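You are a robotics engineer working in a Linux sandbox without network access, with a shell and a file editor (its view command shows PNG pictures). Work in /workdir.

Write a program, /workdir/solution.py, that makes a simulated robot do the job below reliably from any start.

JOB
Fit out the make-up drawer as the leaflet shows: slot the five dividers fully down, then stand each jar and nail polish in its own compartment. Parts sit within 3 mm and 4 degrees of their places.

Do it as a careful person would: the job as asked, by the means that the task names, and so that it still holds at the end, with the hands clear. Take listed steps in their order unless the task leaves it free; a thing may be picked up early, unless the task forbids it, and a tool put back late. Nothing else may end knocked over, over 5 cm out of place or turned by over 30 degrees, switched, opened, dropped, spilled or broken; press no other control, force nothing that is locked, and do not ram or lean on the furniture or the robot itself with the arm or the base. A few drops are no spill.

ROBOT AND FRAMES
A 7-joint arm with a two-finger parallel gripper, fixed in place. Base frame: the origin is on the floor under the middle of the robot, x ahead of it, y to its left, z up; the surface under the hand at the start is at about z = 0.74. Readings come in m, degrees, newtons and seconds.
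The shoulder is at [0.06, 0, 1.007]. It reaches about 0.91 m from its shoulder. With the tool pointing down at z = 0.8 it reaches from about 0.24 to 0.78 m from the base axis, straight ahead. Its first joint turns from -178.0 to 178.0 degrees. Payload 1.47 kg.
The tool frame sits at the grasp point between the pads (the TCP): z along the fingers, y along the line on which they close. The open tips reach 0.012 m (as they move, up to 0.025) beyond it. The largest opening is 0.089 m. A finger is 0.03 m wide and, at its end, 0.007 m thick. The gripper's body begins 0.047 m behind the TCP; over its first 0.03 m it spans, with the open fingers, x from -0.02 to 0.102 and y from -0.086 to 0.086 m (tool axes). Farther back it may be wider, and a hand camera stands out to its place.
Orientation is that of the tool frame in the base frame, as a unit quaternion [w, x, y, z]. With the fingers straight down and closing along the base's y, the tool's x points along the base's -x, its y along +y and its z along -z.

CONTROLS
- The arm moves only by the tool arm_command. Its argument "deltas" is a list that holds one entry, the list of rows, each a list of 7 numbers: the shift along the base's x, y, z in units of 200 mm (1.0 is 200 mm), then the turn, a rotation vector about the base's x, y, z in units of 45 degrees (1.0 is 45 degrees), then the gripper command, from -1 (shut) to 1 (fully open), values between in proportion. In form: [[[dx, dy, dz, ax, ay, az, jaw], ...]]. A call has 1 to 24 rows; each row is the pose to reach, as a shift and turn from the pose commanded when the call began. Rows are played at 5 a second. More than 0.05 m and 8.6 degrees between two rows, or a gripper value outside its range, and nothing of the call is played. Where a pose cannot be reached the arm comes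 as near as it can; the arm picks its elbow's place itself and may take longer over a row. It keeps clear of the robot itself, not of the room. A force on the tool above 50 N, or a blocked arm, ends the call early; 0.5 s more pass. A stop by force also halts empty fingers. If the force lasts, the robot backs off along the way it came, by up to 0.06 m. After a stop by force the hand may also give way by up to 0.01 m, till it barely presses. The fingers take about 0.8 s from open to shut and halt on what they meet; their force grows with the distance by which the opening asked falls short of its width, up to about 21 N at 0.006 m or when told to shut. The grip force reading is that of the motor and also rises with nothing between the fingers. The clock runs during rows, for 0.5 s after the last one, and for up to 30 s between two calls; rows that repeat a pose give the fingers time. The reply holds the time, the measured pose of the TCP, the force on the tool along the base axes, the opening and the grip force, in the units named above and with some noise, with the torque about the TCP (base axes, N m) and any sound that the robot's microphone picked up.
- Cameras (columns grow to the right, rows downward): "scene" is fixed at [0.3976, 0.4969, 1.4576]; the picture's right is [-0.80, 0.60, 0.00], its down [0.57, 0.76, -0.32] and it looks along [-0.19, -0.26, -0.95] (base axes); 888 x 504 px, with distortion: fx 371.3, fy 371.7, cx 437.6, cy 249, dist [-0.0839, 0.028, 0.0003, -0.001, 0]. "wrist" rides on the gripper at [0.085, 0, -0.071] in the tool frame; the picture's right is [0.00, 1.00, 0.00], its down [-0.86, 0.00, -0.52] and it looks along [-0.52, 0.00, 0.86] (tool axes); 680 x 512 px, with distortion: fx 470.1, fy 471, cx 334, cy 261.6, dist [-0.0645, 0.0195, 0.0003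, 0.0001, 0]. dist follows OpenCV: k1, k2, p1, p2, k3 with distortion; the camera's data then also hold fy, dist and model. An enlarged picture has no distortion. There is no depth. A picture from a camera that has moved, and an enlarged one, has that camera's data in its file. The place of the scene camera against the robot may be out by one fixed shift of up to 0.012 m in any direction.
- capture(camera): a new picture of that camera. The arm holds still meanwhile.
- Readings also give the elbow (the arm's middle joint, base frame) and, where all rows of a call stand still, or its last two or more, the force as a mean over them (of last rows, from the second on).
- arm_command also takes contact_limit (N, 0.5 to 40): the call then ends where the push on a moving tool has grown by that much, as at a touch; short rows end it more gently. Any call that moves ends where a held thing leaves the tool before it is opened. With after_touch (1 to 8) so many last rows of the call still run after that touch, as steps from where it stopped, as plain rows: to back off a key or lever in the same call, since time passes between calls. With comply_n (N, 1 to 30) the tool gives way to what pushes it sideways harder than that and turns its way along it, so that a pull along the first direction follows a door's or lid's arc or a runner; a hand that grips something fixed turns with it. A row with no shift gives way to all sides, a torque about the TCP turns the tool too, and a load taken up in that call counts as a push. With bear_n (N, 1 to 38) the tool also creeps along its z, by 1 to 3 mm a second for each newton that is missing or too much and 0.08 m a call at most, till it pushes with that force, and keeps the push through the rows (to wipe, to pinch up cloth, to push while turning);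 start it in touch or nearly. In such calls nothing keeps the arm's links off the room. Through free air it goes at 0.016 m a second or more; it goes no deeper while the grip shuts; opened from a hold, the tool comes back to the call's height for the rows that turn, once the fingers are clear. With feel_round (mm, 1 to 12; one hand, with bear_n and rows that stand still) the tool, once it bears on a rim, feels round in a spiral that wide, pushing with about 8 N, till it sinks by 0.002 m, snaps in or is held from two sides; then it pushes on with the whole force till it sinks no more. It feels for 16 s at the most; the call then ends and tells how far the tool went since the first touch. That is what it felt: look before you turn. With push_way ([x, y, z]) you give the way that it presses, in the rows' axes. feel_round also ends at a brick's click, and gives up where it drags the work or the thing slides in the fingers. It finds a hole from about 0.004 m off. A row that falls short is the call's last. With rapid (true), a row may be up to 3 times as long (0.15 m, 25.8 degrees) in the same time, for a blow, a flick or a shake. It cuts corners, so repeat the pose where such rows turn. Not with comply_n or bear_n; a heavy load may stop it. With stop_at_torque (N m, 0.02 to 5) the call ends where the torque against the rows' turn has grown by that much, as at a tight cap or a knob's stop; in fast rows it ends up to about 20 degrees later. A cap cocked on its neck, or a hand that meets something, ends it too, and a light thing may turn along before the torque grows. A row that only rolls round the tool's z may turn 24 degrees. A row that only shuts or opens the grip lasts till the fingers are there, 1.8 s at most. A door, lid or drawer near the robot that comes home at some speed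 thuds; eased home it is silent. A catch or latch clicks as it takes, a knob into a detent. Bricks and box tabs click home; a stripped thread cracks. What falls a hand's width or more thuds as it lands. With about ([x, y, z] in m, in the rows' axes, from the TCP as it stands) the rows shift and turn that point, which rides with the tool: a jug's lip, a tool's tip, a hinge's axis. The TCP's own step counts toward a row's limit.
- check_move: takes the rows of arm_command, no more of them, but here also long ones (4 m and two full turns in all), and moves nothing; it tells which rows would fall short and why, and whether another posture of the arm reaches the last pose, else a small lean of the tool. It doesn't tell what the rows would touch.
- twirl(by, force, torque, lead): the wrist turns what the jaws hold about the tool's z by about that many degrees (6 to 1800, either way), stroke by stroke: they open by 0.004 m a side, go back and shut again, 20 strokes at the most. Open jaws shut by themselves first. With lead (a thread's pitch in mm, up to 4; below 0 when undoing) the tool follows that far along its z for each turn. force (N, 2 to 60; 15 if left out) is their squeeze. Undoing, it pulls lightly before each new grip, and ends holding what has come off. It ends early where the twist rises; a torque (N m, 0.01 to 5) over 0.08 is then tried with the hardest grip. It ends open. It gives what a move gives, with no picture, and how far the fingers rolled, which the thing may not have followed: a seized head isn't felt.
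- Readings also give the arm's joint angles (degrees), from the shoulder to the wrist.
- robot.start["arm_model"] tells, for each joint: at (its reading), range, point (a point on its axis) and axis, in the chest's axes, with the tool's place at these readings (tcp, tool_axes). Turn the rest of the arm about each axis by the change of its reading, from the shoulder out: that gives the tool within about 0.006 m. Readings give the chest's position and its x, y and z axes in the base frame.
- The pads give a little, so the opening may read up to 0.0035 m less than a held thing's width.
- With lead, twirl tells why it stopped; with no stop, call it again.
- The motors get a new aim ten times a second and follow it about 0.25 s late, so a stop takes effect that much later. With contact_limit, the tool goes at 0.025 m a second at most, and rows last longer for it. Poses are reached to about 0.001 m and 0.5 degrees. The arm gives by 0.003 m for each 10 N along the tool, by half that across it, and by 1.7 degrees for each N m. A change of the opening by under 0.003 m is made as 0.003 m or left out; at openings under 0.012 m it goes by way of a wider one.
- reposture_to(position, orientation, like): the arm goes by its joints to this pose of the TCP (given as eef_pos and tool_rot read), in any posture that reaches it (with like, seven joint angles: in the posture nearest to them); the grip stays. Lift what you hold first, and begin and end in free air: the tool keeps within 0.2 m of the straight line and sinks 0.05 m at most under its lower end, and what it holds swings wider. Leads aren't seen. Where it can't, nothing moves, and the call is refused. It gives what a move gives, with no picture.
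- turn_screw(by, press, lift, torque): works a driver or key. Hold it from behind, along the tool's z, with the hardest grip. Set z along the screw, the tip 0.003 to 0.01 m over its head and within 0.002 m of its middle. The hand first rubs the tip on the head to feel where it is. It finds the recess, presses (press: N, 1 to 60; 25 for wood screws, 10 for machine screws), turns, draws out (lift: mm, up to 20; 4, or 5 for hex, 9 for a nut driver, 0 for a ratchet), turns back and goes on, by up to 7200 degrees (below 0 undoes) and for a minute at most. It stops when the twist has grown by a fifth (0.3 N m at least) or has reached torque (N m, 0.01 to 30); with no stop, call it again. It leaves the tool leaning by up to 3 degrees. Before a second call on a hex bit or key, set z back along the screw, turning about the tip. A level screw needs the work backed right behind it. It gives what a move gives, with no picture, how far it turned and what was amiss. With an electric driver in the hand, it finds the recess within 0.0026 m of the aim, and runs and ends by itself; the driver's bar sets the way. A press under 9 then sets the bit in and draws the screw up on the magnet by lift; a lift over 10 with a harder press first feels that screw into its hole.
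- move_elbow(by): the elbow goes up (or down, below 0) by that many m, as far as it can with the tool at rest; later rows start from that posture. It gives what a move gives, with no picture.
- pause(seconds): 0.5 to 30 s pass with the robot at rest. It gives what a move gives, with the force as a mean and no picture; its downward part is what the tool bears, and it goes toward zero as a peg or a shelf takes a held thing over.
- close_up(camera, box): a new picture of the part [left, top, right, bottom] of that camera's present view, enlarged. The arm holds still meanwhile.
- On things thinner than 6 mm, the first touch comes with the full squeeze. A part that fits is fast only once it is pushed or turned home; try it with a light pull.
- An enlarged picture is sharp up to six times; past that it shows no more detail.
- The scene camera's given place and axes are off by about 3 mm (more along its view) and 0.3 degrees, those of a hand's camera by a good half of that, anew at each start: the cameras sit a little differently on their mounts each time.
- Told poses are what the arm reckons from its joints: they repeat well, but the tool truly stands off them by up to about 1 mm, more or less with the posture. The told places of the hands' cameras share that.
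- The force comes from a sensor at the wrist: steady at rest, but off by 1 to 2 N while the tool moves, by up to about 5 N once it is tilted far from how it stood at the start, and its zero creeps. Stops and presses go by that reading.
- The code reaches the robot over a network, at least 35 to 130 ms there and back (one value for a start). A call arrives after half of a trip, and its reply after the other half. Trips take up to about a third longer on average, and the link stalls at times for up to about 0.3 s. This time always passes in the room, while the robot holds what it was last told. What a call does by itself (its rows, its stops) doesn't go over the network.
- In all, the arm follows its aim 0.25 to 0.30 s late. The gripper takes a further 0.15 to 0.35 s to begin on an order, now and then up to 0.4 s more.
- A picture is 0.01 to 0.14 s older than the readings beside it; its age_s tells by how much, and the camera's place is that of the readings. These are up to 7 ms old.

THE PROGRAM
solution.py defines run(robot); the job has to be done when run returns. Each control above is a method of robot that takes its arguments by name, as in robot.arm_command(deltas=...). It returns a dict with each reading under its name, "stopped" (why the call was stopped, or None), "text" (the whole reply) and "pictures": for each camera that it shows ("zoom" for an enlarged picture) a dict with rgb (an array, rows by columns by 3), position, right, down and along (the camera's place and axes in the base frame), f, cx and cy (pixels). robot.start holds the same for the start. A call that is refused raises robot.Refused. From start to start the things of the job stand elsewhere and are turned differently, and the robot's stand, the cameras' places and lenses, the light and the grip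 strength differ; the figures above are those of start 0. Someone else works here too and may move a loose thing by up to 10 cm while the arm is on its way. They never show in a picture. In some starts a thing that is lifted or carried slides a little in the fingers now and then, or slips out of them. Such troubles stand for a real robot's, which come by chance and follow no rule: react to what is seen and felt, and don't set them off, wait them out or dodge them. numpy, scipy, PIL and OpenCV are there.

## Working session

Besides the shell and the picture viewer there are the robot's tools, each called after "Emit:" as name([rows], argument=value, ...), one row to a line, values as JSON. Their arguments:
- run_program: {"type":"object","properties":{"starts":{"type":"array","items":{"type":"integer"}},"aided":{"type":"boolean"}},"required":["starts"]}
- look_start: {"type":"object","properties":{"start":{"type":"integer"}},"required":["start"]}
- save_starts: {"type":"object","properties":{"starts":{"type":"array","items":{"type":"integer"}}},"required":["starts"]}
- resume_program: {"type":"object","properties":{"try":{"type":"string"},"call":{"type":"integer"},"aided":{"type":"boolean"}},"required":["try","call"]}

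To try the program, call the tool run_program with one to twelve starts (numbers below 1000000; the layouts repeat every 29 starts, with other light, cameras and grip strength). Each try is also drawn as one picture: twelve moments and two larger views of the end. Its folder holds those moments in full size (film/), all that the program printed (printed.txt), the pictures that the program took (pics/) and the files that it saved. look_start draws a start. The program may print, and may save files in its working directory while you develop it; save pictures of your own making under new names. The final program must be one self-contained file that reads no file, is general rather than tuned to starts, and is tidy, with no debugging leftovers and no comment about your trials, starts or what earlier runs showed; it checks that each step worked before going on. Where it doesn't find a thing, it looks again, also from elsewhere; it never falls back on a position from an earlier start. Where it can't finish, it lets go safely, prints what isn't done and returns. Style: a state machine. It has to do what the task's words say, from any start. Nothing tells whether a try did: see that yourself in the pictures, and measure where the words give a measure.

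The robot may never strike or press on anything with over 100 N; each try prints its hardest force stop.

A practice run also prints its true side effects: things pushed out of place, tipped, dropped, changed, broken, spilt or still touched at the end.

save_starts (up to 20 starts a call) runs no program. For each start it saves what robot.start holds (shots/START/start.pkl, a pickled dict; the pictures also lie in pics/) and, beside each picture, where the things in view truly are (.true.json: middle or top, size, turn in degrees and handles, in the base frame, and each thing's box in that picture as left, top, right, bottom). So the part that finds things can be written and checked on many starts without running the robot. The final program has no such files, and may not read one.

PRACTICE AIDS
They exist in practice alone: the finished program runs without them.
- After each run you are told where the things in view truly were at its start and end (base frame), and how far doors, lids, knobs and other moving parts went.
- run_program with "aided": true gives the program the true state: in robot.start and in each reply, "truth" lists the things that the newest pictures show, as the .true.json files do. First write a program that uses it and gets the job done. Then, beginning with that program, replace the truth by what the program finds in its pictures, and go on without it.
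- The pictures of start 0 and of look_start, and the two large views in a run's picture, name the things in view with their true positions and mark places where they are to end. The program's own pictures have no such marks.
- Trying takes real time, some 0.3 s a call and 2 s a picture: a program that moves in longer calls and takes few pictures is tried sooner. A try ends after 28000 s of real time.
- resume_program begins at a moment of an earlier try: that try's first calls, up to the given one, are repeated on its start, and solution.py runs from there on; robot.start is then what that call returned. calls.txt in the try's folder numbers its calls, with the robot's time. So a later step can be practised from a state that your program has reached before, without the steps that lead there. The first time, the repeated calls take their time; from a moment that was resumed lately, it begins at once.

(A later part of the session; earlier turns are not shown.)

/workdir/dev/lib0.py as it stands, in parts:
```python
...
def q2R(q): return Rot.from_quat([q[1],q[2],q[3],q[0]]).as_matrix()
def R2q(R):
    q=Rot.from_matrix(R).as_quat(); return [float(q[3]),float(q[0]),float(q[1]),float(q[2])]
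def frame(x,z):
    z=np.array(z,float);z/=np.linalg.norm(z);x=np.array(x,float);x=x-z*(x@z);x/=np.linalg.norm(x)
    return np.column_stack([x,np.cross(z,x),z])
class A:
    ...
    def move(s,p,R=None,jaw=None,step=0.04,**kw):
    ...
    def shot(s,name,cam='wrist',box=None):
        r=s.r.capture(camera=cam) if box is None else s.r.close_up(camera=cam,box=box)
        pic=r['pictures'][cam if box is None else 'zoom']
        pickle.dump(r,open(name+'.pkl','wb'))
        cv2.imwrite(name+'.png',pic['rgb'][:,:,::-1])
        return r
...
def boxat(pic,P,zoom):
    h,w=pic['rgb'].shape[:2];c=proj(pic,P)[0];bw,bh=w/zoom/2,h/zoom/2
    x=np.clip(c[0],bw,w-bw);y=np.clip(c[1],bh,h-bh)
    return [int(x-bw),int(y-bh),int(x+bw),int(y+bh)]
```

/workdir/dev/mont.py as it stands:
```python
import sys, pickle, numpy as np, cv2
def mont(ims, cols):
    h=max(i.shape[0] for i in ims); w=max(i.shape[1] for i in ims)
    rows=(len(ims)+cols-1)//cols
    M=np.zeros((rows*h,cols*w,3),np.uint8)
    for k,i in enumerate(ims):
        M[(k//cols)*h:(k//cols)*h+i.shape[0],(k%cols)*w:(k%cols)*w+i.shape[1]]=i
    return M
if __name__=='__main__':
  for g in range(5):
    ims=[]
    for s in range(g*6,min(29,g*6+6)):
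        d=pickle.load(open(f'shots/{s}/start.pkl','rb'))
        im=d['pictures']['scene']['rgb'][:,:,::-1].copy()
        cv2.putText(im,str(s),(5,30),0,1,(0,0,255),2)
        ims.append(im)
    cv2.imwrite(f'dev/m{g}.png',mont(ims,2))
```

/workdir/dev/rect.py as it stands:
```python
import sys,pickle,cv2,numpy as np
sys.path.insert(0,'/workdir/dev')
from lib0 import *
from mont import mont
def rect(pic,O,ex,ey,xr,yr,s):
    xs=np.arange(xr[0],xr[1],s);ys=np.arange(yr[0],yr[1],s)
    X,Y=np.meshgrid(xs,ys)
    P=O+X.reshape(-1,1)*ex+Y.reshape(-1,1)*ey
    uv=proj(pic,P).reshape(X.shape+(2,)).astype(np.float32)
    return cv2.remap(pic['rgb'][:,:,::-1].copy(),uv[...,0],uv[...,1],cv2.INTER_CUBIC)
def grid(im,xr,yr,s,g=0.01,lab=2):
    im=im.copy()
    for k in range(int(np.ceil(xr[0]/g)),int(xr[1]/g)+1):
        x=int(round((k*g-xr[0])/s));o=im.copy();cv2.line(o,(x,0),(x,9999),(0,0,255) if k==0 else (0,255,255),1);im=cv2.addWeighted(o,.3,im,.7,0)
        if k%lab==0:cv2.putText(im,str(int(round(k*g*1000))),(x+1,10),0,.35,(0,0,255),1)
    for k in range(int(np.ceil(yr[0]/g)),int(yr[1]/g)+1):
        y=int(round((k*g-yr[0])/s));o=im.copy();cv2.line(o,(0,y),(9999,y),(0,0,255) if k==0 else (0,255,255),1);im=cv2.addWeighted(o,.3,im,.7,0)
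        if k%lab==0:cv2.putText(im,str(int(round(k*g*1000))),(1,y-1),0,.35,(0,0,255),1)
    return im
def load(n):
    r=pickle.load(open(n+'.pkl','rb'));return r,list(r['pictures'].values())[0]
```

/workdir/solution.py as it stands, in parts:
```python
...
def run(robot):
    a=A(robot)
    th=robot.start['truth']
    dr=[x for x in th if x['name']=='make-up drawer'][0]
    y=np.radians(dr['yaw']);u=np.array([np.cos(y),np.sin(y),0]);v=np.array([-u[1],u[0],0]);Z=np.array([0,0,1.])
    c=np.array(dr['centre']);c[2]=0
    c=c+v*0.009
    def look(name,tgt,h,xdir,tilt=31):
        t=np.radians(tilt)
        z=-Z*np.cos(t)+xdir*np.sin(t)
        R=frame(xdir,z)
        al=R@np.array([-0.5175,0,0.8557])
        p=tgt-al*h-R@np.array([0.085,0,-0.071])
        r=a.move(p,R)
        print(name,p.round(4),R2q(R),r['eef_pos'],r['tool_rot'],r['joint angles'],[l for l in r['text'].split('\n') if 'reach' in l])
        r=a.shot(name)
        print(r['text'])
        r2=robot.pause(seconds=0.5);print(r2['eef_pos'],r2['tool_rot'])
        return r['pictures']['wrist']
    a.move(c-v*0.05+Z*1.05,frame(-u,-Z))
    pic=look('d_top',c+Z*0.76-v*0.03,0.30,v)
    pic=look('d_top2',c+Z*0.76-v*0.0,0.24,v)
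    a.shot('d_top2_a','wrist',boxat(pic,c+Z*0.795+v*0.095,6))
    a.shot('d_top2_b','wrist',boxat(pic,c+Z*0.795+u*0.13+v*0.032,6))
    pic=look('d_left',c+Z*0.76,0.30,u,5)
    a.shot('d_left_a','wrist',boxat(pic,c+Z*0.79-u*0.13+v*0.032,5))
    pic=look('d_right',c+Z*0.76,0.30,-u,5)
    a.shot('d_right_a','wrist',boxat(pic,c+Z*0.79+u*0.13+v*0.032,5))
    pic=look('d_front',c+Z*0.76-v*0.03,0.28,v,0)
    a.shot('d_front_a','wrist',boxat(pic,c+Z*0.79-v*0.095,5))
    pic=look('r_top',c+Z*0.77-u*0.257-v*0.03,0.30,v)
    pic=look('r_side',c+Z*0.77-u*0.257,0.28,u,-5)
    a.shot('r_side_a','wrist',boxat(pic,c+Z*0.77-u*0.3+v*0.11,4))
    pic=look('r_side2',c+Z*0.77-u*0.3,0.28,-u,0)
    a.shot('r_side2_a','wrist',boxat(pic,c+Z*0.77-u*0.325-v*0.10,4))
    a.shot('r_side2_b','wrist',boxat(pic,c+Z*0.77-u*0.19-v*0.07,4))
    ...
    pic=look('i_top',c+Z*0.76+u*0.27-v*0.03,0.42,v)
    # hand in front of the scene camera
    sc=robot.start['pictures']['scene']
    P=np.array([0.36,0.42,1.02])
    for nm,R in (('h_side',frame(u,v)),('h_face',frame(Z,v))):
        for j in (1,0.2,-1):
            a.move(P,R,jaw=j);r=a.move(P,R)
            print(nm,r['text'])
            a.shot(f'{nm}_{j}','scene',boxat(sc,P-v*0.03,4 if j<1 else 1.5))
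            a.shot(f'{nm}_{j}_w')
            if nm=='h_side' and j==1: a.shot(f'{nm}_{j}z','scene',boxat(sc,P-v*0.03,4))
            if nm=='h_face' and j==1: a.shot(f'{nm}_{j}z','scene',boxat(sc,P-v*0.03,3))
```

```bash
cd /workdir && cat > dev/vis0.py <<'E'
import numpy as np, cv2
from scipy.spatial.transform import Rotation as Rot
from scipy.optimize import least_squares
WHITE,WOOD,GREEN,OTHER=0,1,2,3
CH={(WHITE,WOOD):(-.45,0,1),(WHITE,GREEN):(1,-.6,0),(WOOD,GREEN):(1,-1,0)}
class View:
    def __init__(s,pic):
        s.rgb=pic['rgb'].astype(np.float32);s.pos0=np.array(pic['position'],float)
        U,_,Vt=np.linalg.svd(np.column_stack([pic['right'],pic['down'],pic['along']]));s.ax0=U@Vt
        s.K=np.array([[pic['f'],0,pic['cx']],[0,pic.get('fy',pic['f']),pic['cy']],[0,0,1.]])
        s.dist=np.array(pic.get('dist',[0]*5),float);s.set(np.zeros(6))
    def set(s,d,sh=np.zeros(3)):
        s.pos=s.pos0+s.ax0@d[:3]+sh;s.ax=s.ax0@Rot.from_rotvec(d[3:]).as_matrix()
    def project(s,P):
        c=(P-s.pos)@s.ax;x=c[...,0]/c[...,2];y=c[...,1]/c[...,2]
        k1,k2,p1,p2,k3=s.dist;r2=x*x+y*y;g=1+k1*r2+k2*r2*r2
        x,y=x*g+2*p1*x*y+p2*(r2+2*x*x),y*g+p1*(r2+2*y*y)+2*p2*x*y
        return np.stack([s.K[0,2]+s.K[0,0]*x,s.K[1,2]+s.K[1,1]*y],-1)
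    def rays(s,uv):
        n=cv2.undistortPoints(np.asarray(uv,float).reshape(-1,1,2),s.K,s.dist).reshape(-1,2)
        d=np.column_stack([n,np.ones(len(n))])@s.ax.T
        return d/np.linalg.norm(d,axis=1)[:,None]
def Rz(a):
    c,s=np.cos(a),np.sin(a);return np.array([[c,-s,0],[s,c,0],[0,0,1.]])
def cast(o,d,boxes):
    lo=boxes[:,:3];hi=boxes[:,3:6]
    inv=1/np.where(abs(d)<1e-9,1e-9,d)
    t1=(lo[None]-o)*inv[:,None];t2=(hi[None]-o)*inv[:,None]
    tn=np.minimum(t1,t2).max(2);tf=np.maximum(t1,t2).min(2)
    t=np.where((tn<tf)&(tn>0),tn,9.)
    k=t.argmin(1);tt=t[np.arange(len(d)),k]
    return np.where(tt<9,boxes[k,6],GREEN).astype(int),tt
E
cat > dev/meas.py <<'E'
import sys;sys.path.insert(0,'/workdir/dev')
from vis0 import *
from rect import load,mont
import os;os.chdir('/workdir/runs/005_start16')
names=['a','b','tw','tf','fw','zw','zf','zl','z0','tl','pu','pv','sl','ch']
P0=dict(a=.132,b=.097,tw=.012,tf=.012,fw=.152,zw=.815,zf=.827,zl=.797,z0=.757,tl=.004,pu=.065,pv=.0315,sl=.0047)
def boxes(p):
    a,b,tw,zl,z0,tl=p['a'],p['b'],p['tw'],p['zl'],p['z0'],p['tl'];h=p['sl']/2
    B=[[-a,-b,.749,a,b,z0,0],[-a-tw,-b,.749,-a,b+tw,p['zw'],0],[a,-b,.749,a+tw,b+tw,p['zw'],0],[-a,b,.749,a,b+tw,p['zw'],0],[-p['fw'],-b-p['tf'],.749,p['fw'],-b,p['zf'],0]]
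    us=[-a-h,-p['pu'],0,p['pu'],a+h];vs=[-b-h,-p['pv'],p['pv'],b+h]
    for y in (-b,b-tl):
        for i in range(4):B.append([us[i]+h,y,z0,us[i+1]-h,y+tl,zl,1])
    for x in (-a,a-tl):
        for i in range(3):B.append([x,vs[i]+h,z0,x+tl,vs[i+1]-h,zl,1])
    return np.array(B)
def samples(B,step=.006):
    F=[];I=[];D=[]
    for i,b in enumerate(B):
        for ax in range(3):
            L=b[3+ax]-b[ax]
            if L<.02:continue
            n=int((L-.008)/step)+1
            for t in np.linspace(.004/L,1-.004/L,n):
                for e in ((0,0),(0,1),(1,0),(1,1)):
                    f=list(e);f.insert(ax,t);F.append(f);I.append(i);D.append(np.eye(3)[ax])
    return np.array(F),np.array(I),np.array(D)
def pts(B,F,I):return B[I,:3]+F*(B[I,3:6]-B[I,:3])
def W(pose,P):return P@Rz(pose[2]).T+np.array([pose[0],pose[1],0])
def measure(v,pose,B,F,I,D,rng):
    P=pts(B,F,I);uv=v.project(W(pose,P));t=v.project(W(pose,P+D*1e-3))-uv;L=np.linalg.norm(t,axis=1);t/=L[:,None];n=np.column_stack([-t[:,1],t[:,0]])
    h,w=v.rgb.shape[:2];ok=(uv[:,0]>8)&(uv[:,0]<w-8)&(uv[:,1]>8)&(uv[:,1]<h-8)&(L>.3)
    R=Rz(pose[2]);o=(v.pos-[pose[0],pose[1],0])@R
    cl=[cast(o,v.rays(uv+n*k)@R,B) for k in (-2.5,-.3,.3,2.5)]
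    dist=np.linalg.norm(P-o,axis=1)
    ok&=(cl[0][0]==cl[1][0])&(cl[2][0]==cl[3][0])&(cl[1][0]!=cl[2][0])&(abs(np.minimum(cl[1][1],cl[2][1])-dist)<.002)
    idx=np.where(ok)[0];ss=np.arange(-rng-1,rng+1.01,.5)
    G=uv[idx,None,None]+n[idx,None,None]*ss[None,:,None,None]+t[idx,None,None]*np.arange(-2,3)[None,None,:,None]
    G=G.reshape(len(idx),-1,2).astype(np.float32)
    pr=cv2.remap(v.rgb,G[...,0],G[...,1],cv2.INTER_LINEAR).reshape(len(idx),len(ss),5,3).mean(2)
    wv=np.array([np.array(CH[(b,a)]) if (b,a) in CH else -np.array(CH[(a,b)]) for a,b in zip(cl[1][0][idx],cl[2][0][idx])])
    f=(pr*wv[:,None]).sum(2);g=(f[:,4:]-f[:,:-4])+(f[:,3:-1]-f[:,1:-3]);k=g.argmax(1);r=np.arange(len(idx))
    good=(k>0)&(k<g.shape[1]-1)&(g[r,k]>12)&(pr.max(2).min(1)>35);k=np.clip(k,1,g.shape[1]-2)
    s=ss[2:-2][k]+.5*.5*(g[r,k-1]-g[r,k+1])/np.minimum(g[r,k-1]-2*g[r,k]+g[r,k+1],-1e-6)
    idx=idx[good];return idx,uv[idx]+n[idx]*s[good,None],n[idx]
if __name__=='__main__':
  vs=[(n,View(load(n)[1]),k) for n,k in (('d_top',0),('d_top2',1),('d_left',1),('d_right',1),('d_front',1),('r_top',1),('i_top',1),('d_left_a',1),('d_right_a',1))]
  keys=list(P0)
  def p0(c,y):y=np.radians(y);return [c[0]-np.sin(y)*.009,c[1]+np.cos(y)*.009,y]
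  x=np.r_[p0((.352,.37),-46),p0((.384,.406),-46.6),np.zeros(6),[P0[k] for k in keys],np.zeros(3*len(vs))]
  F,I,D=samples(boxes(P0));nk=len(keys)
  def un(x):
    p=dict(zip(keys,x[12:12+nk]))
    for j,(n,v,k) in enumerate(vs):v.set(x[6:12],x[12+nk+3*j:15+nk+3*j])
    return boxes(p)
  for rng in (8,6,4,3,2,2):
    B=un(x);M=[measure(v,x[3*k:3*k+3],B,F,I,D,rng*(3 if n.endswith('_a') else 1)) for n,v,k in vs]
    def res(x):
        B=un(x);r=[((v.project(W(x[3*k:3*k+3],pts(B,F[i],I[i])))-q)*nn).sum(1)*470/v.K[0,0]/.4 for (n,v,k),(i,q,nn) in zip(vs,M)]
        return np.concatenate(r+[x[6:9]/.002,x[9:12]/.003,x[12+nk:]/.0002,[(x[12+keys.index('zf')]-.827)/.0003]])
    s=least_squares(res,x,loss='soft_l1',x_scale=.001);x=s.x
    print(rng,[len(m[0]) for m in M],np.median(abs(s.fun)))
  print(x[:6],x[6:9]*1e3,np.degrees(x[9:12]));print({k:round(v*1e3,2) for k,v in zip(keys,x[12:])});print((x[12+nk:]*1e3).reshape(-1,3).round(2))
  B=un(x);ims=[]
  for (n,v,k),(i,q,nn) in list(zip(vs,M))[:4]:
    im=v.rgb[:,:,::-1].astype(np.uint8).copy();r=((v.project(W(x[3*k:3*k+3],pts(B,F[i],I[i])))-q)*nn).sum(1)
    for a,b,c in zip(q,nn,r):cv2.line(im,tuple(a.round().astype(int)),tuple((a+b*c*20).round().astype(int)),(0,0,255))
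    ims.append(im)
  cv2.imwrite('m3.png',mont(ims,2))
E
python3 dev/meas.py
```

```text
8 [338, 122, 258, 178, 118, 37, 102, 48, 44] 0.4020226406862671
6 [346, 156, 268, 239, 128, 30, 104, 44, 57] 0.36011083206695216
4 [357, 156, 270, 237, 131, 30, 101, 48, 57] 0.31573830011864784
3 [359, 156, 286, 243, 132, 31, 103, 54, 58] 0.3227995713085051
2 [355, 151, 285, 244, 131, 30, 100, 58, 58] 0.3216934429053353
2 [355, 151, 283, 244, 131, 30, 101, 58, 58] 0.3200760166596623
[ 0.3607933   0.37847799 -0.80447778  0.39257012  0.41474822 -0.81590777] [-1.15184261 -0.29772142 -1.27517005] [-0.10335053 -0.05110088  0.08571121]
{'a': np.float64(132.11), 'b': np.float64(96.92), 'tw': np.float64(11.98), 'tf': np.float64(12.29), 'fw': np.float64(151.28), 'zw': np.float64(816.71), 'zf': np.float64(826.85), 'zl': np.float64(799.39), 'z0': np.float64(755.16), 'tl': np.float64(3.87), 'pu': np.float64(65.09), 'pv': np.float64(32.07), 'sl': np.float64(5.02)}
[[ 0.   -0.    0.33]
 [ 0.11  0.03 -0.54]
 [-0.02 -0.06  0.2 ]
 [-0.04  0.05  0.16]
 [ 0.03 -0.22 -0.13]
 [ 0.05  0.16 -0.1 ]
 [-0.11  0.   -0.08]
 [ 0.01  0.07  0.08]
 [-0.03 -0.07  0.01]]
```

View /workdir/runs/005_start16/m3.png

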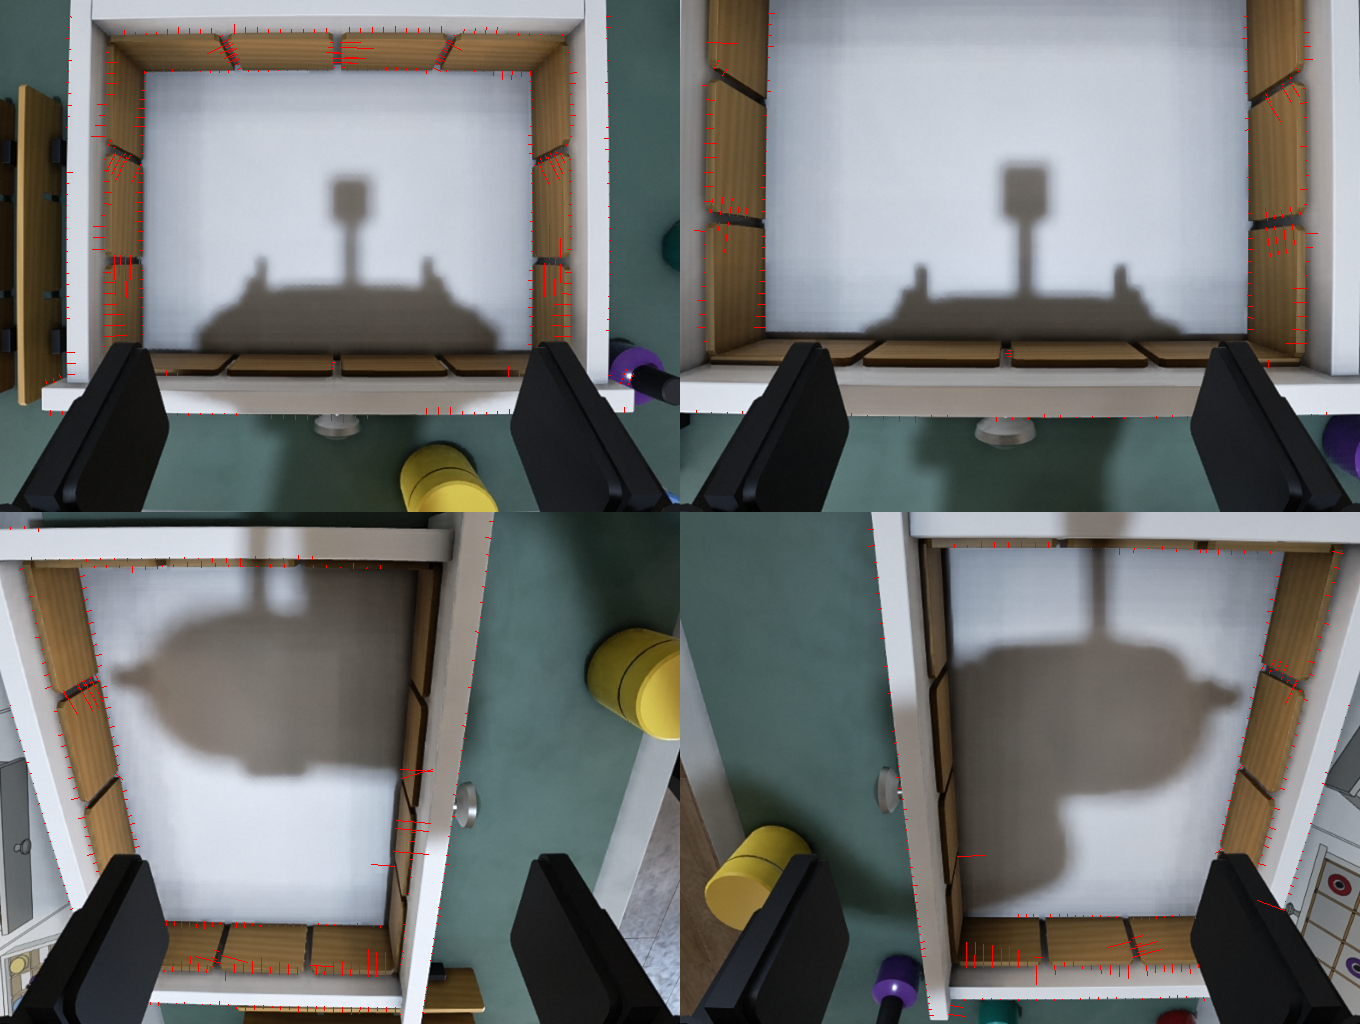

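```bash
cd /workdir && cat > dev/kin0.py <<'E'
class Kin:
    def __init__(s,start):
        m=start['arm_model'];s.at=np.radians(m['at']);s.lim=np.radians(m['range']);o=np.array(start['chest position'])
        s.pt=np.array(m['point'])+o;s.ax=np.array(m['axis']);s.ax/=np.linalg.norm(s.ax,axis=1)[:,None]
        s.tcp=np.array(m['tcp'])+o;s.R0=np.array(m['tool_axes']).T
    def fk(s,q):
        Rs=Rot.from_rotvec(s.ax*(q-s.at)[:,None]).as_matrix();R=np.eye(3);t=np.zeros(3);A=[];P=[]
        for i in range(7):
            A.append(R@s.ax[i]);P.append(R@s.pt[i]+t);t=t+R@(s.pt[i]-Rs[i]@s.pt[i]);R=R@Rs[i]
        return R@s.tcp+t,R@s.R0,np.array(A),np.array(P)
    def ik(s,p,R):
        az=np.arctan2(p[1],p[0]-.06);q=np.array([az,.3,0,1.5,0,1.2,0.])
        q[6]=(az-np.arctan2(R[1,0],R[0,0])+np.pi)%(2*np.pi)-np.pi
        for it in range(100):
            a,b,A,P=s.fk(q);e=np.r_[p-a,.3*Rot.from_matrix(R@b.T).as_rotvec()]
            if np.linalg.norm(e)<1e-4:return q
            J=np.vstack([np.cross(A,a-P).T,.3*A.T]);J[:,2]=0
            d=J.T@np.linalg.solve(J@J.T+1e-4*np.eye(6),e);q=np.clip(q+d*min(1,.4/abs(d).max()),s.lim[:,0],s.lim[:,1]);q[3]=max(q[3],.45)
        return None
E
cat dev/lib0.py dev/kin0.py > solution.py; cat >> solution.py <<'E'
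def run(robot):
    a=A(robot);K=Kin(robot.start)
    th=robot.start['truth']
    dr=[x for x in th if x['name']=='make-up drawer'][0]
    y=np.radians(dr['yaw']);u=np.array([np.cos(y),np.sin(y),0]);v=np.array([-u[1],u[0],0]);Z=np.array([0,0,1.])
    c=np.array(dr['centre']);c[2]=0
    c=c+v*0.009
    def go(p,R):
        q=K.ik(p,R);print('ik',None if q is None else np.degrees(q).round(1))
        a.last=robot.reposture_to(position=[float(x) for x in p],orientation=R2q(R),like=[float(x) for x in np.degrees(q)])
        print(a.last['clock'],p.round(4),a.last['eef_pos'],a.last['joint angles'],np.degrees(Rot.from_matrix(a.R@R.T).as_rotvec()).round(2))
    def look(name,tgt,h,xdir,tilt=31):
        t=np.radians(tilt)
        z=-Z*np.cos(t)+xdir*np.sin(t)
        R=frame(xdir,z)
        al=R@np.array([-0.5175,0,0.8557])
        p=tgt-al*h-R@np.array([0.085,0,-0.071])
        go(p,R)
        r=a.shot(name)
        return r['pictures']['wrist']
    pic=look('top',c+Z*0.76,0.46,v)
    pic=look('leaf',c+Z*0.80+v*.25,0.45,v,60)
    pic=look('items',c+Z*0.76+u*.25,0.45,v)
    for nm in ('yellow jar','red nail polish'):
        P=np.array([x for x in th if x['name']==nm][0]['centre'])
        pic=look(nm[:3],P,0.25,u,-20)
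        a.shot(nm[:3]+'_z','wrist',boxat(pic,P,3))
        pic=look(nm[:3]+'2',P,0.25,v,31)
        a.shot(nm[:3]+'2_z','wrist',boxat(pic,P,3))
    sc=robot.start['pictures']['scene']
    P=np.array([0.62,0.0,1.1])
    L=sc['position']-P;L/=np.linalg.norm(L)
    z=np.array([1,0,0.]);z-=L*(L@z);z/=np.linalg.norm(z);s=np.cross(z,L)
    for nm,R in (('h_side',frame(s,z)),('h_face',frame(L,z)),('h_back',frame(-L,z))):
        go(P,R)
        for j in (1,0.1,-0.9):
            a.move(P,R,jaw=j);r=a.move(P,R);print(r['gripper_width'])
            rr=a.shot(f'{nm}_{j}','scene',boxat(sc,P-z*0.08,4))
            pickle.dump(r,open(f'{nm}_{j}_p.pkl','wb'))
            if nm=='h_face': a.shot(f'{nm}_{j}_w')
            if nm=='h_back' : break
    P=np.array([0.40,-0.40,1.28])
    L=sc['position']-P;L/=np.linalg.norm(L)
    print(robot.check_move(deltas=[[[0,0,0.1,0,0,0,0]]]))
E
```

```text
(no output)
```

Emit:
run_program(starts=[2], aided=true)

```text
start 2: the program crashed; ended at 30 s after 28 calls; force stops 0; side effects: none; picture: runs/006_start2/film.png
truly, at the start (base frame, m): make-up drawer middle [0.292, 0.442, 0.788], turned -45.0 degrees; long divider middle [0.056, 0.665, 0.769], turned 45.0 degrees; long divider middle [0.08, 0.641, 0.769], turned 45.0 degrees; short divider middle [0.104, 0.617, 0.769], turned 45.0 degrees; short divider middle [0.128, 0.593, 0.769], turned 45.0 degrees; short divider middle [0.151, 0.569, 0.769], turned 45.0 degrees; pink jar middle [0.604, 0.308, 0.777], turned 31.0 degrees; blue jar middle [0.381, 0.091, 0.777], turned -50.0 degrees; yellow jar middle [0.481, 0.252, 0.777], turned -135.0 degrees; red nail polish middle [0.472, 0.355, 0.779], turned 62.0 degrees; purple nail polish middle [0.521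, 0.441, 0.779], turned -144.0 degrees; teal nail polish middle [0.364, 0.178, 0.779], turned -140.0 degrees; green work board middle [0.285, 0.435, 0.751], turned -45.0 degrees; drawer leaflet middle [0.515, 0.671, 0.873], turned -40.0 degrees
truly, at the end (base frame, m): make-up drawer middle [0.292, 0.442, 0.788], turned -45.0 degrees; long divider middle [0.056, 0.665, 0.769], turned 45.0 degrees; long divider middle [0.08, 0.641, 0.769], turned 45.0 degrees; short divider middle [0.104, 0.617, 0.769], turned 45.0 degrees; short divider middle [0.128, 0.593, 0.769], turned 45.0 degrees; short divider middle [0.151, 0.569, 0.769], turned 45.0 degrees; pink jar middle [0.604, 0.308, 0.777], turned 31.0 degrees; blue jar middle [0.381, 0.091, 0.777], turned -50.0 degrees; yellow jar middle [0.481, 0.252, 0.777], turned -135.0 degrees; red nail polish middle [0.472, 0.355, 0.779], turned 62.0 degrees; purple nail polish middle [0.521, 0.441, 0.779], turned -144.0 degrees; teal nail polish middle [0.364, 0.178, 0.779], turned -140.0 degrees; folded teal t-shirt middle [0.666, 0.054, 0.771], turned -44.0 degrees; folded teal t-shirt middle [0.669, 0.064, 0.75], turned -46.0 degrees
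ik [ 67.5 -22.2   0.  125.7 -15.3  48.4  29.9]
3.5 [0.2736 0.4236 1.1154] [0.2733, 0.4241, 1.1157] [65.2, -22.0, 2.0, 125.5, -14.0, 48.6, 28.9] [-0.18  0.06 -0.03]
ik [ 57.7 -11.4   0.  130.4 -81.7  11.1  88. ]
5.7 [0.3351 0.4851 1.0851] [0.335, 0.4852, 1.0846] [54.3, -11.4, 3.1, 130.5, -81.1, 10.4, 87.4] [-0.2  -0.1   0.08]
ik [ 29.4 -25.3   0.  130.3  11.2  45.5 -21.4]
8.7 [0.4504 0.2468 1.1054] [0.4502, 0.2471, 1.1054] [28.9, -25.4, 0.4, 130.5, 11.6, 45.3, -21.8] [ 0.12 -0.09  0.04]
ik [ 14.1  21.1   0.  101.   18.3  69.4  50.9]
11.0 [0.5451 0.1879 0.8961] [0.545, 0.1878, 0.8958] [14.5, 21.1, -0.5, 101.2, 18.5, 69.3, 50.7] [ 0.03 -0.07 -0.02]
ik [ 30.6 -13.1   0.  150.4  30.8  14.5 -42.4]
13.8 [0.4558 0.2268 0.9224] [0.4552, 0.2268, 0.9219] [30.8, -13.2, -0.1, 150.7, 31.2, 14.0, -42.8] [ 0.09 -0.22 -0.1 ]
ik [24.3 25.7  0.  94.5 20.1 68.4 60.4]
16.8 [0.5361 0.2909 0.8981] [0.5363, 0.2914, 0.8978] [24.7, 25.8, -0.4, 94.4, 20.1, 68.5, 60.5] [-0.22 -0.09  0.01]
ik [ 41.1  -3.9   0.  142.4  10.8  10.8 -14. ]
19.3 [0.4468 0.3298 0.9244] [0.4461, 0.3296, 0.9243] [36.0, -4.1, 5.2, 142.5, 11.9, 10.8, -14.8] [-0.03 -0.03  0.03]
ik [ 12.   16.5   0.  139.3  26.9 -76.3 140.8]
23.6 [0.62 0.   1.1 ] [0.6199, -0.0002, 1.1002] [-36.6, -13.4, 42.3, 140.4, -153.0, 48.9, -40.1] [0.14 0.04 0.2 ]
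0.0889
0.0486
0.0053
ik None
AttributeError: 'NoneType' object has no attribute 'degrees'

The above exception was the direct cause of the following exception:

Traceback (most recent call last):
  File "solution.py", line 99, in run
    go(P,R)
    ~~^^^^^
  File "solution.py", line 74, in go
    a.last=robot.reposture_to(position=[float(x) for x in p],orientation=R2q(R),like=[float(x) for x in np.degrees(q)])
                                                                                                        ~~~~~~~~~~^^^
TypeError: loop of ufunc does not support argument 0 of type NoneType which has no callable degrees method
```

```bash
cd /workdir/runs/006_start2 && python3 -c "
import sys;sys.path.insert(0,'/workdir/dev')
from rect import *
cv2.imwrite('m.png',mont([cv2.resize(cv2.imread(n+'.png'),None,fx=.8,fy=.8,interpolation=cv2.INTER_AREA) for n in 'top leaf items yel_z red_z red2_z'.split()],3))
r,pic=load('h_side_-0.9');p=pickle.load(open('h_side_-0.9_p.pkl','rb'));R=q2R(p['tool_rot'])
xr=(-.12,.14);yr=(-.30,.04);s=.0005
im=rect(pic,np.array(p['eef_pos']),R[:,0],R[:,2],xr,yr,s);cv2.imwrite('m3.png',grid(cv2.convertScaleAbs(im,alpha=1.2,beta=10),xr,yr,s))
"
```

```text
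(no output)
```

View /workdir/runs/006_start2/m.png

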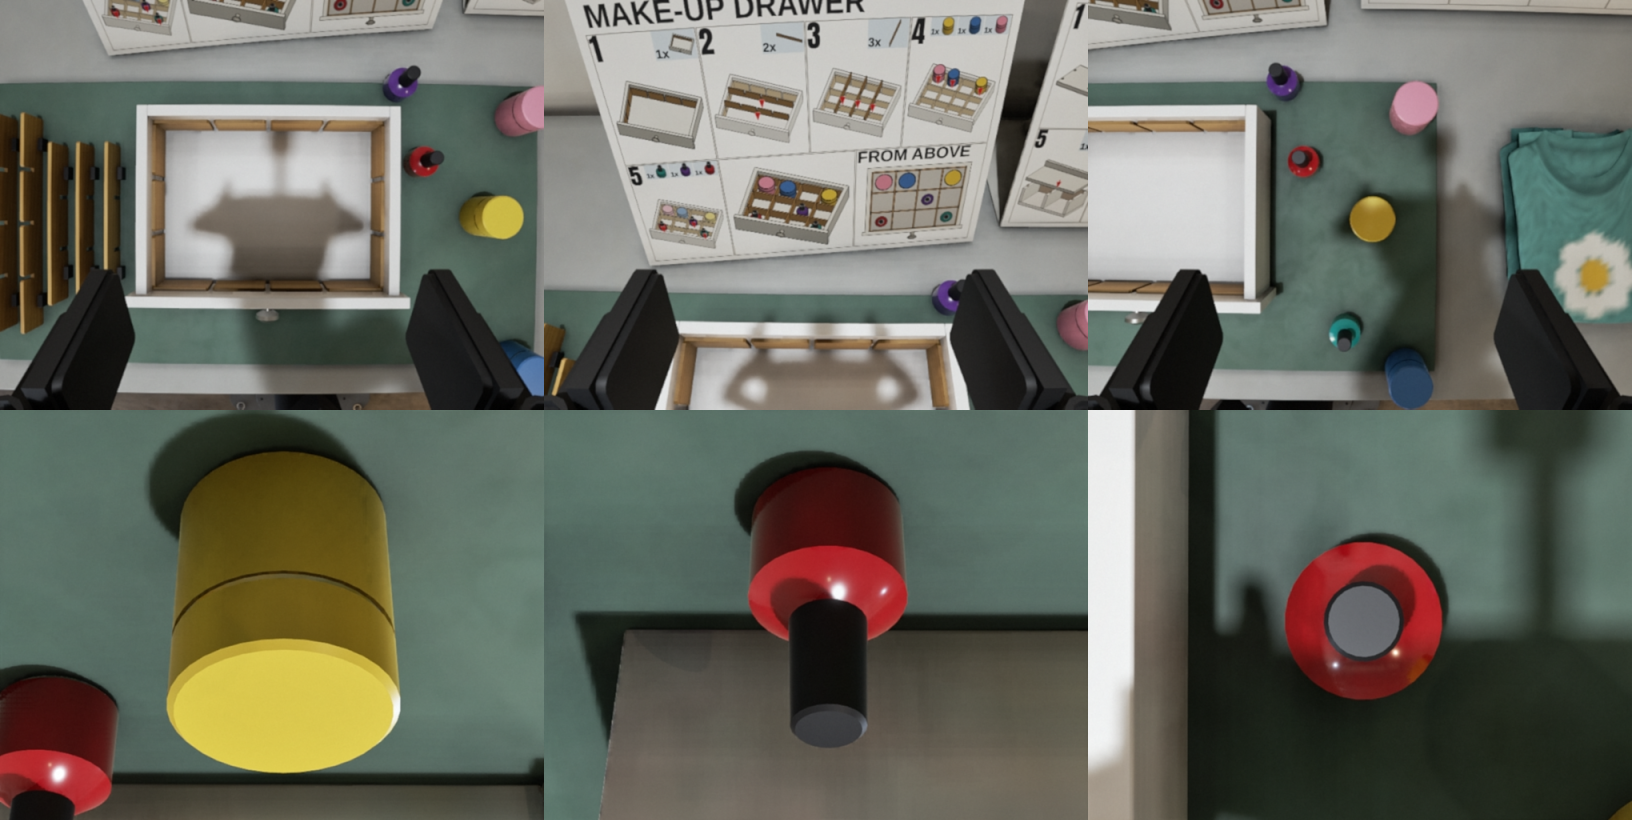

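View /workdir/runs/006_start2/m3.png

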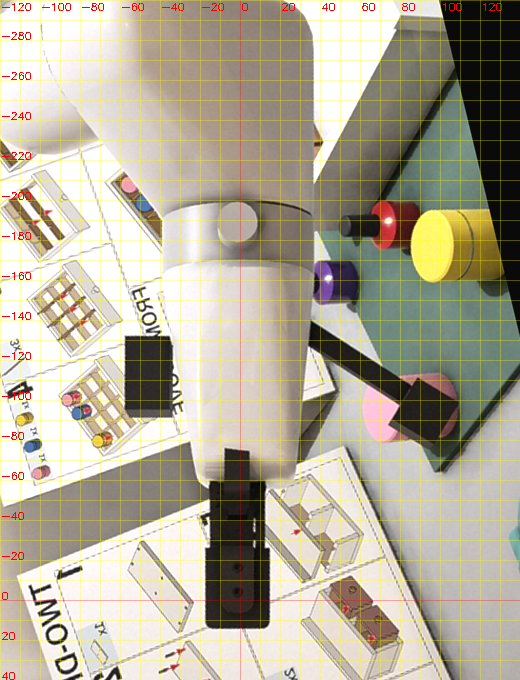

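```bash
cd /workdir && cat dev/lib0.py dev/kin0.py > solution.py; cat >> solution.py <<'E'
def run(robot):
    a=A(robot);K=Kin(robot.start)
    sc=robot.start['pictures']['scene']
    P=np.array([0.62,0.0,1.1])
    L=sc['position']-P;L/=np.linalg.norm(L)
    z=np.array([1,0,0.]);z-=L*(L@z);z/=np.linalg.norm(z);s=np.cross(z,L)
    for nm,R in (('h_back',frame(-L,z)),):
        a.last=robot.reposture_to(position=[float(x) for x in P],orientation=R2q(R))
        for j in (1,0.15,-0.6,-0.9):
            a.move(P,R,jaw=j);r=a.move(P,R);print(r['gripper_width'])
            rr=a.shot(f'{nm}_{j}','scene',boxat(sc,P-z*0.04,6))
            pickle.dump(r,open(f'{nm}_{j}_p.pkl','wb'))
            a.shot(f'{nm}_{j}_w')
    r=robot.check_move(deltas=[[[0,0,0.1,0,0,0,0],[2,0,0.1,0,0,0,0]]]);r.pop('truth',0);print(r)
E
```

```text
(no output)
```

Emit:
run_program(starts=[2])

```text
start 2: the program ran to its end; ended at 13 s after 18 calls; force stops 0; side effects: none; picture: runs/007_start2/film.png
truly, at the start (base frame, m): make-up drawer middle [0.292, 0.442, 0.788], turned -45.0 degrees; long divider middle [0.056, 0.665, 0.769], turned 45.0 degrees; long divider middle [0.08, 0.641, 0.769], turned 45.0 degrees; short divider middle [0.104, 0.617, 0.769], turned 45.0 degrees; short divider middle [0.128, 0.593, 0.769], turned 45.0 degrees; short divider middle [0.151, 0.569, 0.769], turned 45.0 degrees; pink jar middle [0.604, 0.308, 0.777], turned 31.0 degrees; blue jar middle [0.381, 0.091, 0.777], turned -50.0 degrees; yellow jar middle [0.481, 0.252, 0.777], turned -135.0 degrees; red nail polish middle [0.472, 0.355, 0.779], turned 62.0 degrees; purple nail polish middle [0.521, 0.441, 0.779], turned -144.0 degrees; teal nail polish middle [0.364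, 0.178, 0.779], turned -140.0 degrees; green work board middle [0.285, 0.435, 0.751], turned -45.0 degrees; drawer leaflet middle [0.515, 0.671, 0.873], turned -40.0 degrees
truly, at the end (base frame, m): make-up drawer middle [0.292, 0.442, 0.788], turned -45.0 degrees; long divider middle [0.056, 0.665, 0.769], turned 45.0 degrees; long divider middle [0.08, 0.641, 0.769], turned 45.0 degrees; short divider middle [0.104, 0.617, 0.769], turned 45.0 degrees; short divider middle [0.128, 0.593, 0.769], turned 45.0 degrees; short divider middle [0.151, 0.569, 0.769], turned 45.0 degrees; pink jar middle [0.604, 0.308, 0.777], turned 31.0 degrees; blue jar middle [0.381, 0.091, 0.777], turned -50.0 degrees; yellow jar middle [0.481, 0.252, 0.777], turned -135.0 degrees; red nail polish middle [0.472, 0.355, 0.779], turned 62.0 degrees; purple nail polish middle [0.521, 0.441, 0.779], turned -144.0 degrees; teal nail polish middle [0.364, 0.178, 0.779], turned -140.0 degrees; folded teal t-shirt middle [0.666, 0.054, 0.771], turned -44.0 degrees; folded teal t-shirt middle [0.669, 0.064, 0.75], turned -46.0 degrees
0.0889
0.0508
0.0178
0.0038
{'stopped': None, 'text': 'would fall short: row 2 (row 2: the arm is stretched; short by 0.063 m and 0.0 degrees; no clear posture reaches the last pose from here)', 'would fall short': 'row 2 (row 2: the arm is stretched; short by 0.063 m and 0.0 degrees; no clear posture reaches the last pose from here)', 'pictures': {}}
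```

```bash
cd /workdir/runs/007_start2 && python3 -c "
import sys;sys.path.insert(0,'/workdir/dev')
from rect import *
ims=[]
for j in (1,0.15,-0.9):
  r,pic=load(f'h_back_{j}');p=pickle.load(open(f'h_back_{j}_p.pkl','rb'));R=q2R(p['tool_rot'])
  xr=(-.10,.10) if j!=-0.9 else (-.08,.08);yr=(-.17,.035);s=.0003
  im=rect(pic,np.array(p['eef_pos'])-R[:,2]*.0105,R[:,1],R[:,2],xr,yr,s);ims.append(grid(cv2.convertScaleAbs(im,alpha=1.3,beta=15),xr,yr,s,lab=1))
cv2.imwrite('m3.png',np.hstack(ims))
"
```

```text
(no output)
```

View /workdir/runs/007_start2/m3.png

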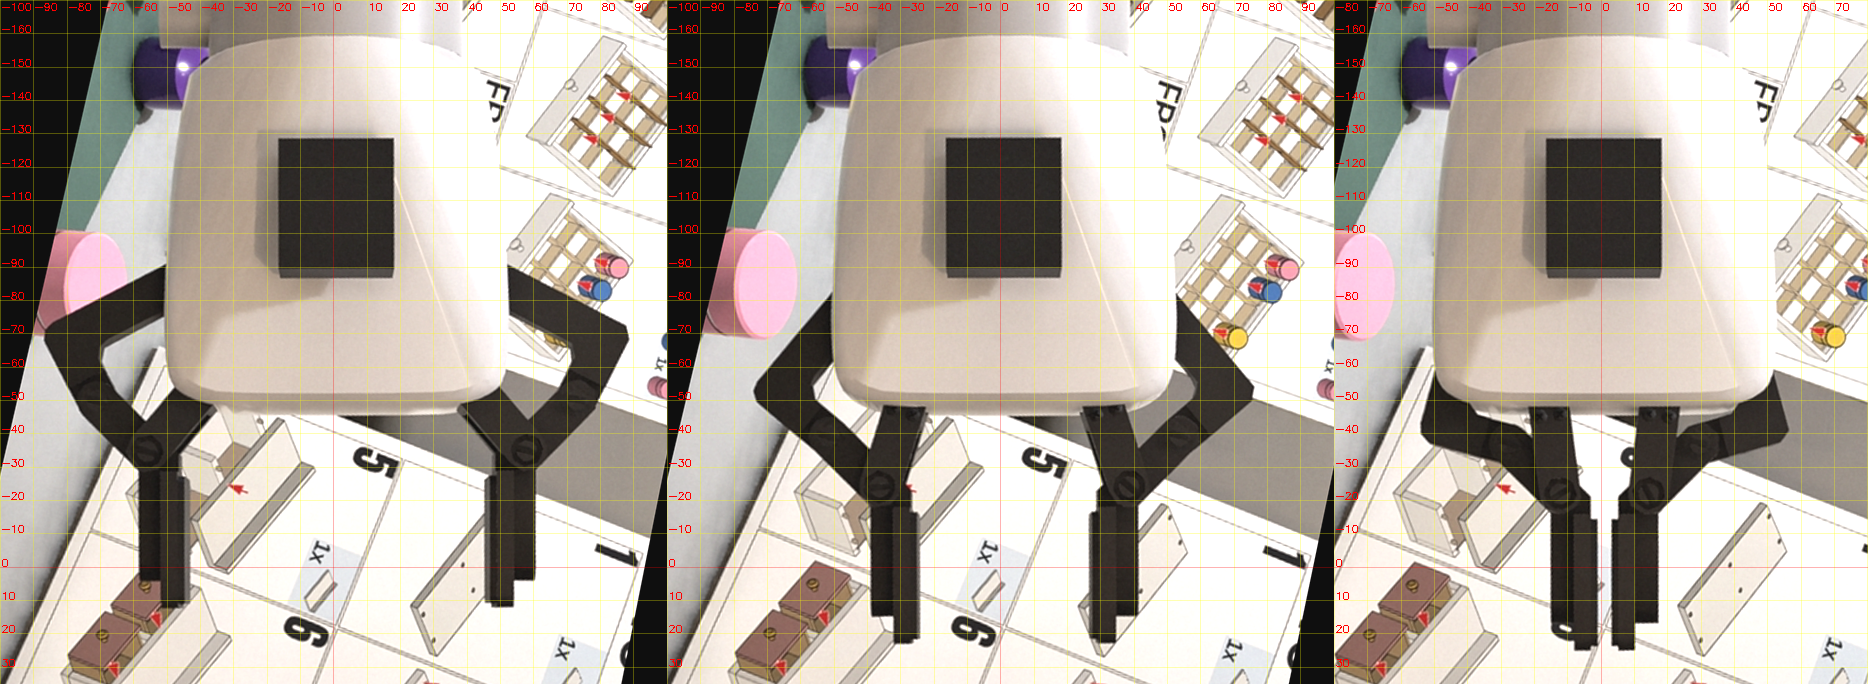

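```bash
cd /workdir && cat dev/lib0.py dev/kin0.py > solution.py; cat >> solution.py <<'E'
def run(robot):
    a=A(robot);K=Kin(robot.start)
    p0=np.array([.3,.45,.92]);R0=frame([1,1,0],[0,0,-1])
    q=K.ik(p0,R0)
    a.last=robot.reposture_to(position=[float(x) for x in p0],orientation=R2q(R0),like=[float(x) for x in np.degrees(q)])
    cmd=[p0.copy(),R0.copy()]
    def rep(tag):
        print(tag,((a.p-cmd[0])*1e3).round(1),np.degrees(Rot.from_matrix(a.R@cmd[1].T).as_rotvec()).round(2),a.last['force'],a.last['gripper_width'],a.last['clock'])
    def step(d,w=(0,0,0),n=1,hold=1,jaw=1,tag='',**kw):
        d=np.array(d,float);w=np.array(w,float)
        rows=[[float(x) for x in np.r_[d*min(k,n)/n/.2,w*min(k,n)/n/45,jaw]] for k in range(1,n+hold+1)]
        a.last=robot.arm_command(deltas=[rows],**kw)
        cmd[0]=cmd[0]+d;cmd[1]=Rot.from_rotvec(np.radians(w)).as_matrix()@cmd[1];rep(f'{tag} {d*1e3} {w}')
    rep('rep')
    for i in range(4):step([0,0,0])
    for i in range(3):step([0.0005,0,0])
    for i in range(3):step([0,0,0],[0,0,.2])
    for i in range(4):step([0,0,-.01])
    for i in range(3):step([0,0,.01],contact_limit=5,tag='cl')
    for i in range(2):step([.05,-.05,0],[0,0,40],n=6,hold=0)
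    for i in range(2):step([-.05,.05,0],[0,0,-40],n=6,hold=2)
    for j in (0,0.05,.1,.2,-.7,-.8,-.9,-1,-.8,-.7):step([0,0,0],hold=0,jaw=j,tag=f'jaw{j}')
    print(a.last['text'])
E
```

```text
(no output)
```

Emit:
run_program(starts=[3], aided=true)

```text
start 3: the program ran to its end; ended at 41 s after 32 calls; force stops 0; side effects: none; picture: runs/008_start3/film.png
truly, at the start (base frame, m): make-up drawer middle [0.29, 0.431, 0.788], turned -45.0 degrees; long divider middle [0.053, 0.654, 0.769], turned 45.0 degrees; long divider middle [0.077, 0.63, 0.769], turned 45.0 degrees; short divider middle [0.101, 0.606, 0.769], turned 45.0 degrees; short divider middle [0.125, 0.582, 0.769], turned 45.0 degrees; short divider middle [0.149, 0.558, 0.769], turned 45.0 degrees; pink jar middle [0.512, 0.173, 0.777], turned -64.0 degrees; blue jar middle [0.421, 0.09, 0.777], turned 103.0 degrees; yellow jar middle [0.653, 0.281, 0.774], turned 113.0 degrees; red nail polish middle [0.467, 0.279, 0.779], turned 9.0 degrees; purple nail polish middle [0.548, 0.479, 0.757], turned -47.0 degrees; teal nail polish middle [0.339, 0.199, 0.779], turned -118.0 degrees; green work board middle [0.283, 0.424, 0.751], turned -45.0 degrees; drawer leaflet middle [0.534, 0.682, 0.873], turned -47.0 degrees
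truly, at the end (base frame, m): make-up drawer middle [0.29, 0.431, 0.788], turned -45.0 degrees; long divider middle [0.053, 0.654, 0.769], turned 45.0 degrees; long divider middle [0.077, 0.63, 0.769], turned 45.0 degrees; short divider middle [0.101, 0.606, 0.769], turned 45.0 degrees; short divider middle [0.125, 0.582, 0.769], turned 45.0 degrees; short divider middle [0.149, 0.558, 0.769], turned 45.0 degrees; pink jar middle [0.512, 0.173, 0.777], turned -64.0 degrees; blue jar middle [0.421, 0.09, 0.777], turned 103.0 degrees; yellow jar middle [0.653, 0.281, 0.774], turned 113.0 degrees; red nail polish middle [0.467, 0.279, 0.779], turned 9.0 degrees; purple nail polish middle [0.548, 0.479, 0.757], turned -47.0 degrees; teal nail polish middle [0.339, 0.199, 0.779], turned -118.0 degrees; green work board middle [0.283, 0.424, 0.751], turned -45.0 degrees; drawer leaflet middle [0.534, 0.682, 0.873], turned -47.0 degrees
[0.2 0.  0.1] [-0.11 -0.04  0.05] [0.1, 0.0, 0.0] 0.0887 13.3
 [  0.   0. -10.] [0. 0. 0.] [-0.6 -0.7  0.1] [-0.11 -0.04  0.05] [-0.1, 0.1, 0.0] 0.0887 14.3
 [  0.   0. -10.] [0. 0. 0.] [-0.3  0.  -0.3] [-0.11 -0.04  0.05] [0.2, -0.1, -0.1] 0.0887 15.3
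 [  0.   0. -10.] [0. 0. 0.] [-0.1 -0.2 -0.2] [-0.11 -0.04  0.05] [0.3, 0.4, -0.1] 0.0887 16.2
 [  0.   0. -10.] [0. 0. 0.] [-0.1  0.1  0.4] [-0.11 -0.04  0.05] [0.2, -0.2, -0.1] 0.0887 17.4
cl [ 0.  0. 10.] [0. 0. 0.] [-0.4 -0.3 -0.5] [-0.11 -0.04  0.05] [0.2, -0.2, -0.1] 0.0887 18.6
cl [ 0.  0. 10.] [0. 0. 0.] [0.1 0.1 0.3] [-0.11 -0.04  0.05] [-0.1, -0.2, -0.1] 0.0887 19.7
cl [ 0.  0. 10.] [0. 0. 0.] [0. 0. 0.] [-0.11 -0.04  0.05] [-0.1, 0.0, -0.2] 0.0887 20.9
 [ 50. -50.   0.] [ 0.  0. 40.] [ 0.2 -0.3 -0.1] [ 0.16 -0.01 -0.06] [-0.1, -0.4, -0.1] 0.0887 22.7
 [ 50. -50.   0.] [ 0.  0. 40.] [ 0.1 -0.5  0.2] [-0.15  0.21  0.14] [-0.3, -0.4, 0.1] 0.0887 24.4
 [-50.  50.   0.] [  0.   0. -40.] [0.1 0.4 0.3] [-0.07  0.25  0.1 ] [0.0, -0.1, 0.1] 0.0887 26.6
 [-50.  50.   0.] [  0.   0. -40.] [ 0.1 -0.2  0. ] [ 0.    0.   -0.06] [-0.1, 0.0, -0.2] 0.0887 28.8
jaw0 [0. 0. 0.] [0. 0. 0.] [ 0.  -0.1  0. ] [0.   0.   0.05] [0.0, 0.0, -0.1] 0.0441 30.2
jaw0.05 [0. 0. 0.] [0. 0. 0.] [ 0.  -0.1  0. ] [0.   0.   0.05] [0.1, 0.2, -0.2] 0.0471 31.5
jaw0.1 [0. 0. 0.] [0. 0. 0.] [ 0.  -0.1  0. ] [0.   0.   0.05] [0.1, -0.1, -0.1] 0.0471 32.3
jaw0.2 [0. 0. 0.] [0. 0. 0.] [ 0.  -0.1  0. ] [0.   0.   0.05] [0.0, 0.2, 0.0] 0.0532 33.5
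jaw-0.7 [0. 0. 0.] [0. 0. 0.] [ 0.  -0.1  0. ] [0.   0.   0.05] [-0.1, -0.1, 0.1] 0.0131 34.8
jaw-0.8 [0. 0. 0.] [0. 0. 0.] [ 0.  -0.1  0. ] [0.   0.   0.05] [0.0, 0.1, -0.1] 0.0084 36.0
jaw-0.9 [0. 0. 0.] [0. 0. 0.] [ 0.  -0.1  0. ] [0.   0.   0.05] [0.2, 0.1, -0.2] 0.004 37.4
jaw-1 [0. 0. 0.] [0. 0. 0.] [ 0.  -0.1  0. ] [0.   0.   0.05] [0.0, 0.1, -0.1] 0.0 38.4
jaw-0.8 [0. 0. 0.] [0. 0. 0.] [ 0.  -0.1  0. ] [0.   0.   0.05] [0.1, 0.0, -0.1] 0.0101 39.6
jaw-0.7 [0. 0. 0.] [0. 0. 0.] [ 0.  -0.1  0. ] [0.   0.   0.05] [-0.2, -0.1, -0.1] 0.0127 40.9
clock: 40.9
eef_pos: [0.3015, 0.4499, 0.91]
tool_rot: [0.0, 0.922, 0.388, 0.0]
force: [-0.2, -0.1, -0.1]
mean force: [0.03, 0.09, -0.13]
torque: [0.01, -0.03, 0.0]
gripper_width: 0.0127
finger_force: 0.1
joint angles: [58.5, 11.1, 3.4, 113.0, -0.8, 56.0, 16.8]
elbow: [0.1138, 0.0928, 1.2839]
joints allow a turn about the tool's z of: [160.0, -190.0]
chest position: [0.0001, -0.0001, 1.0069]
chest axes: [[1.0, 0.0, 0.0], [0.0, 1.0, 0.0], [0.0, 0.0, 1.0]]
```

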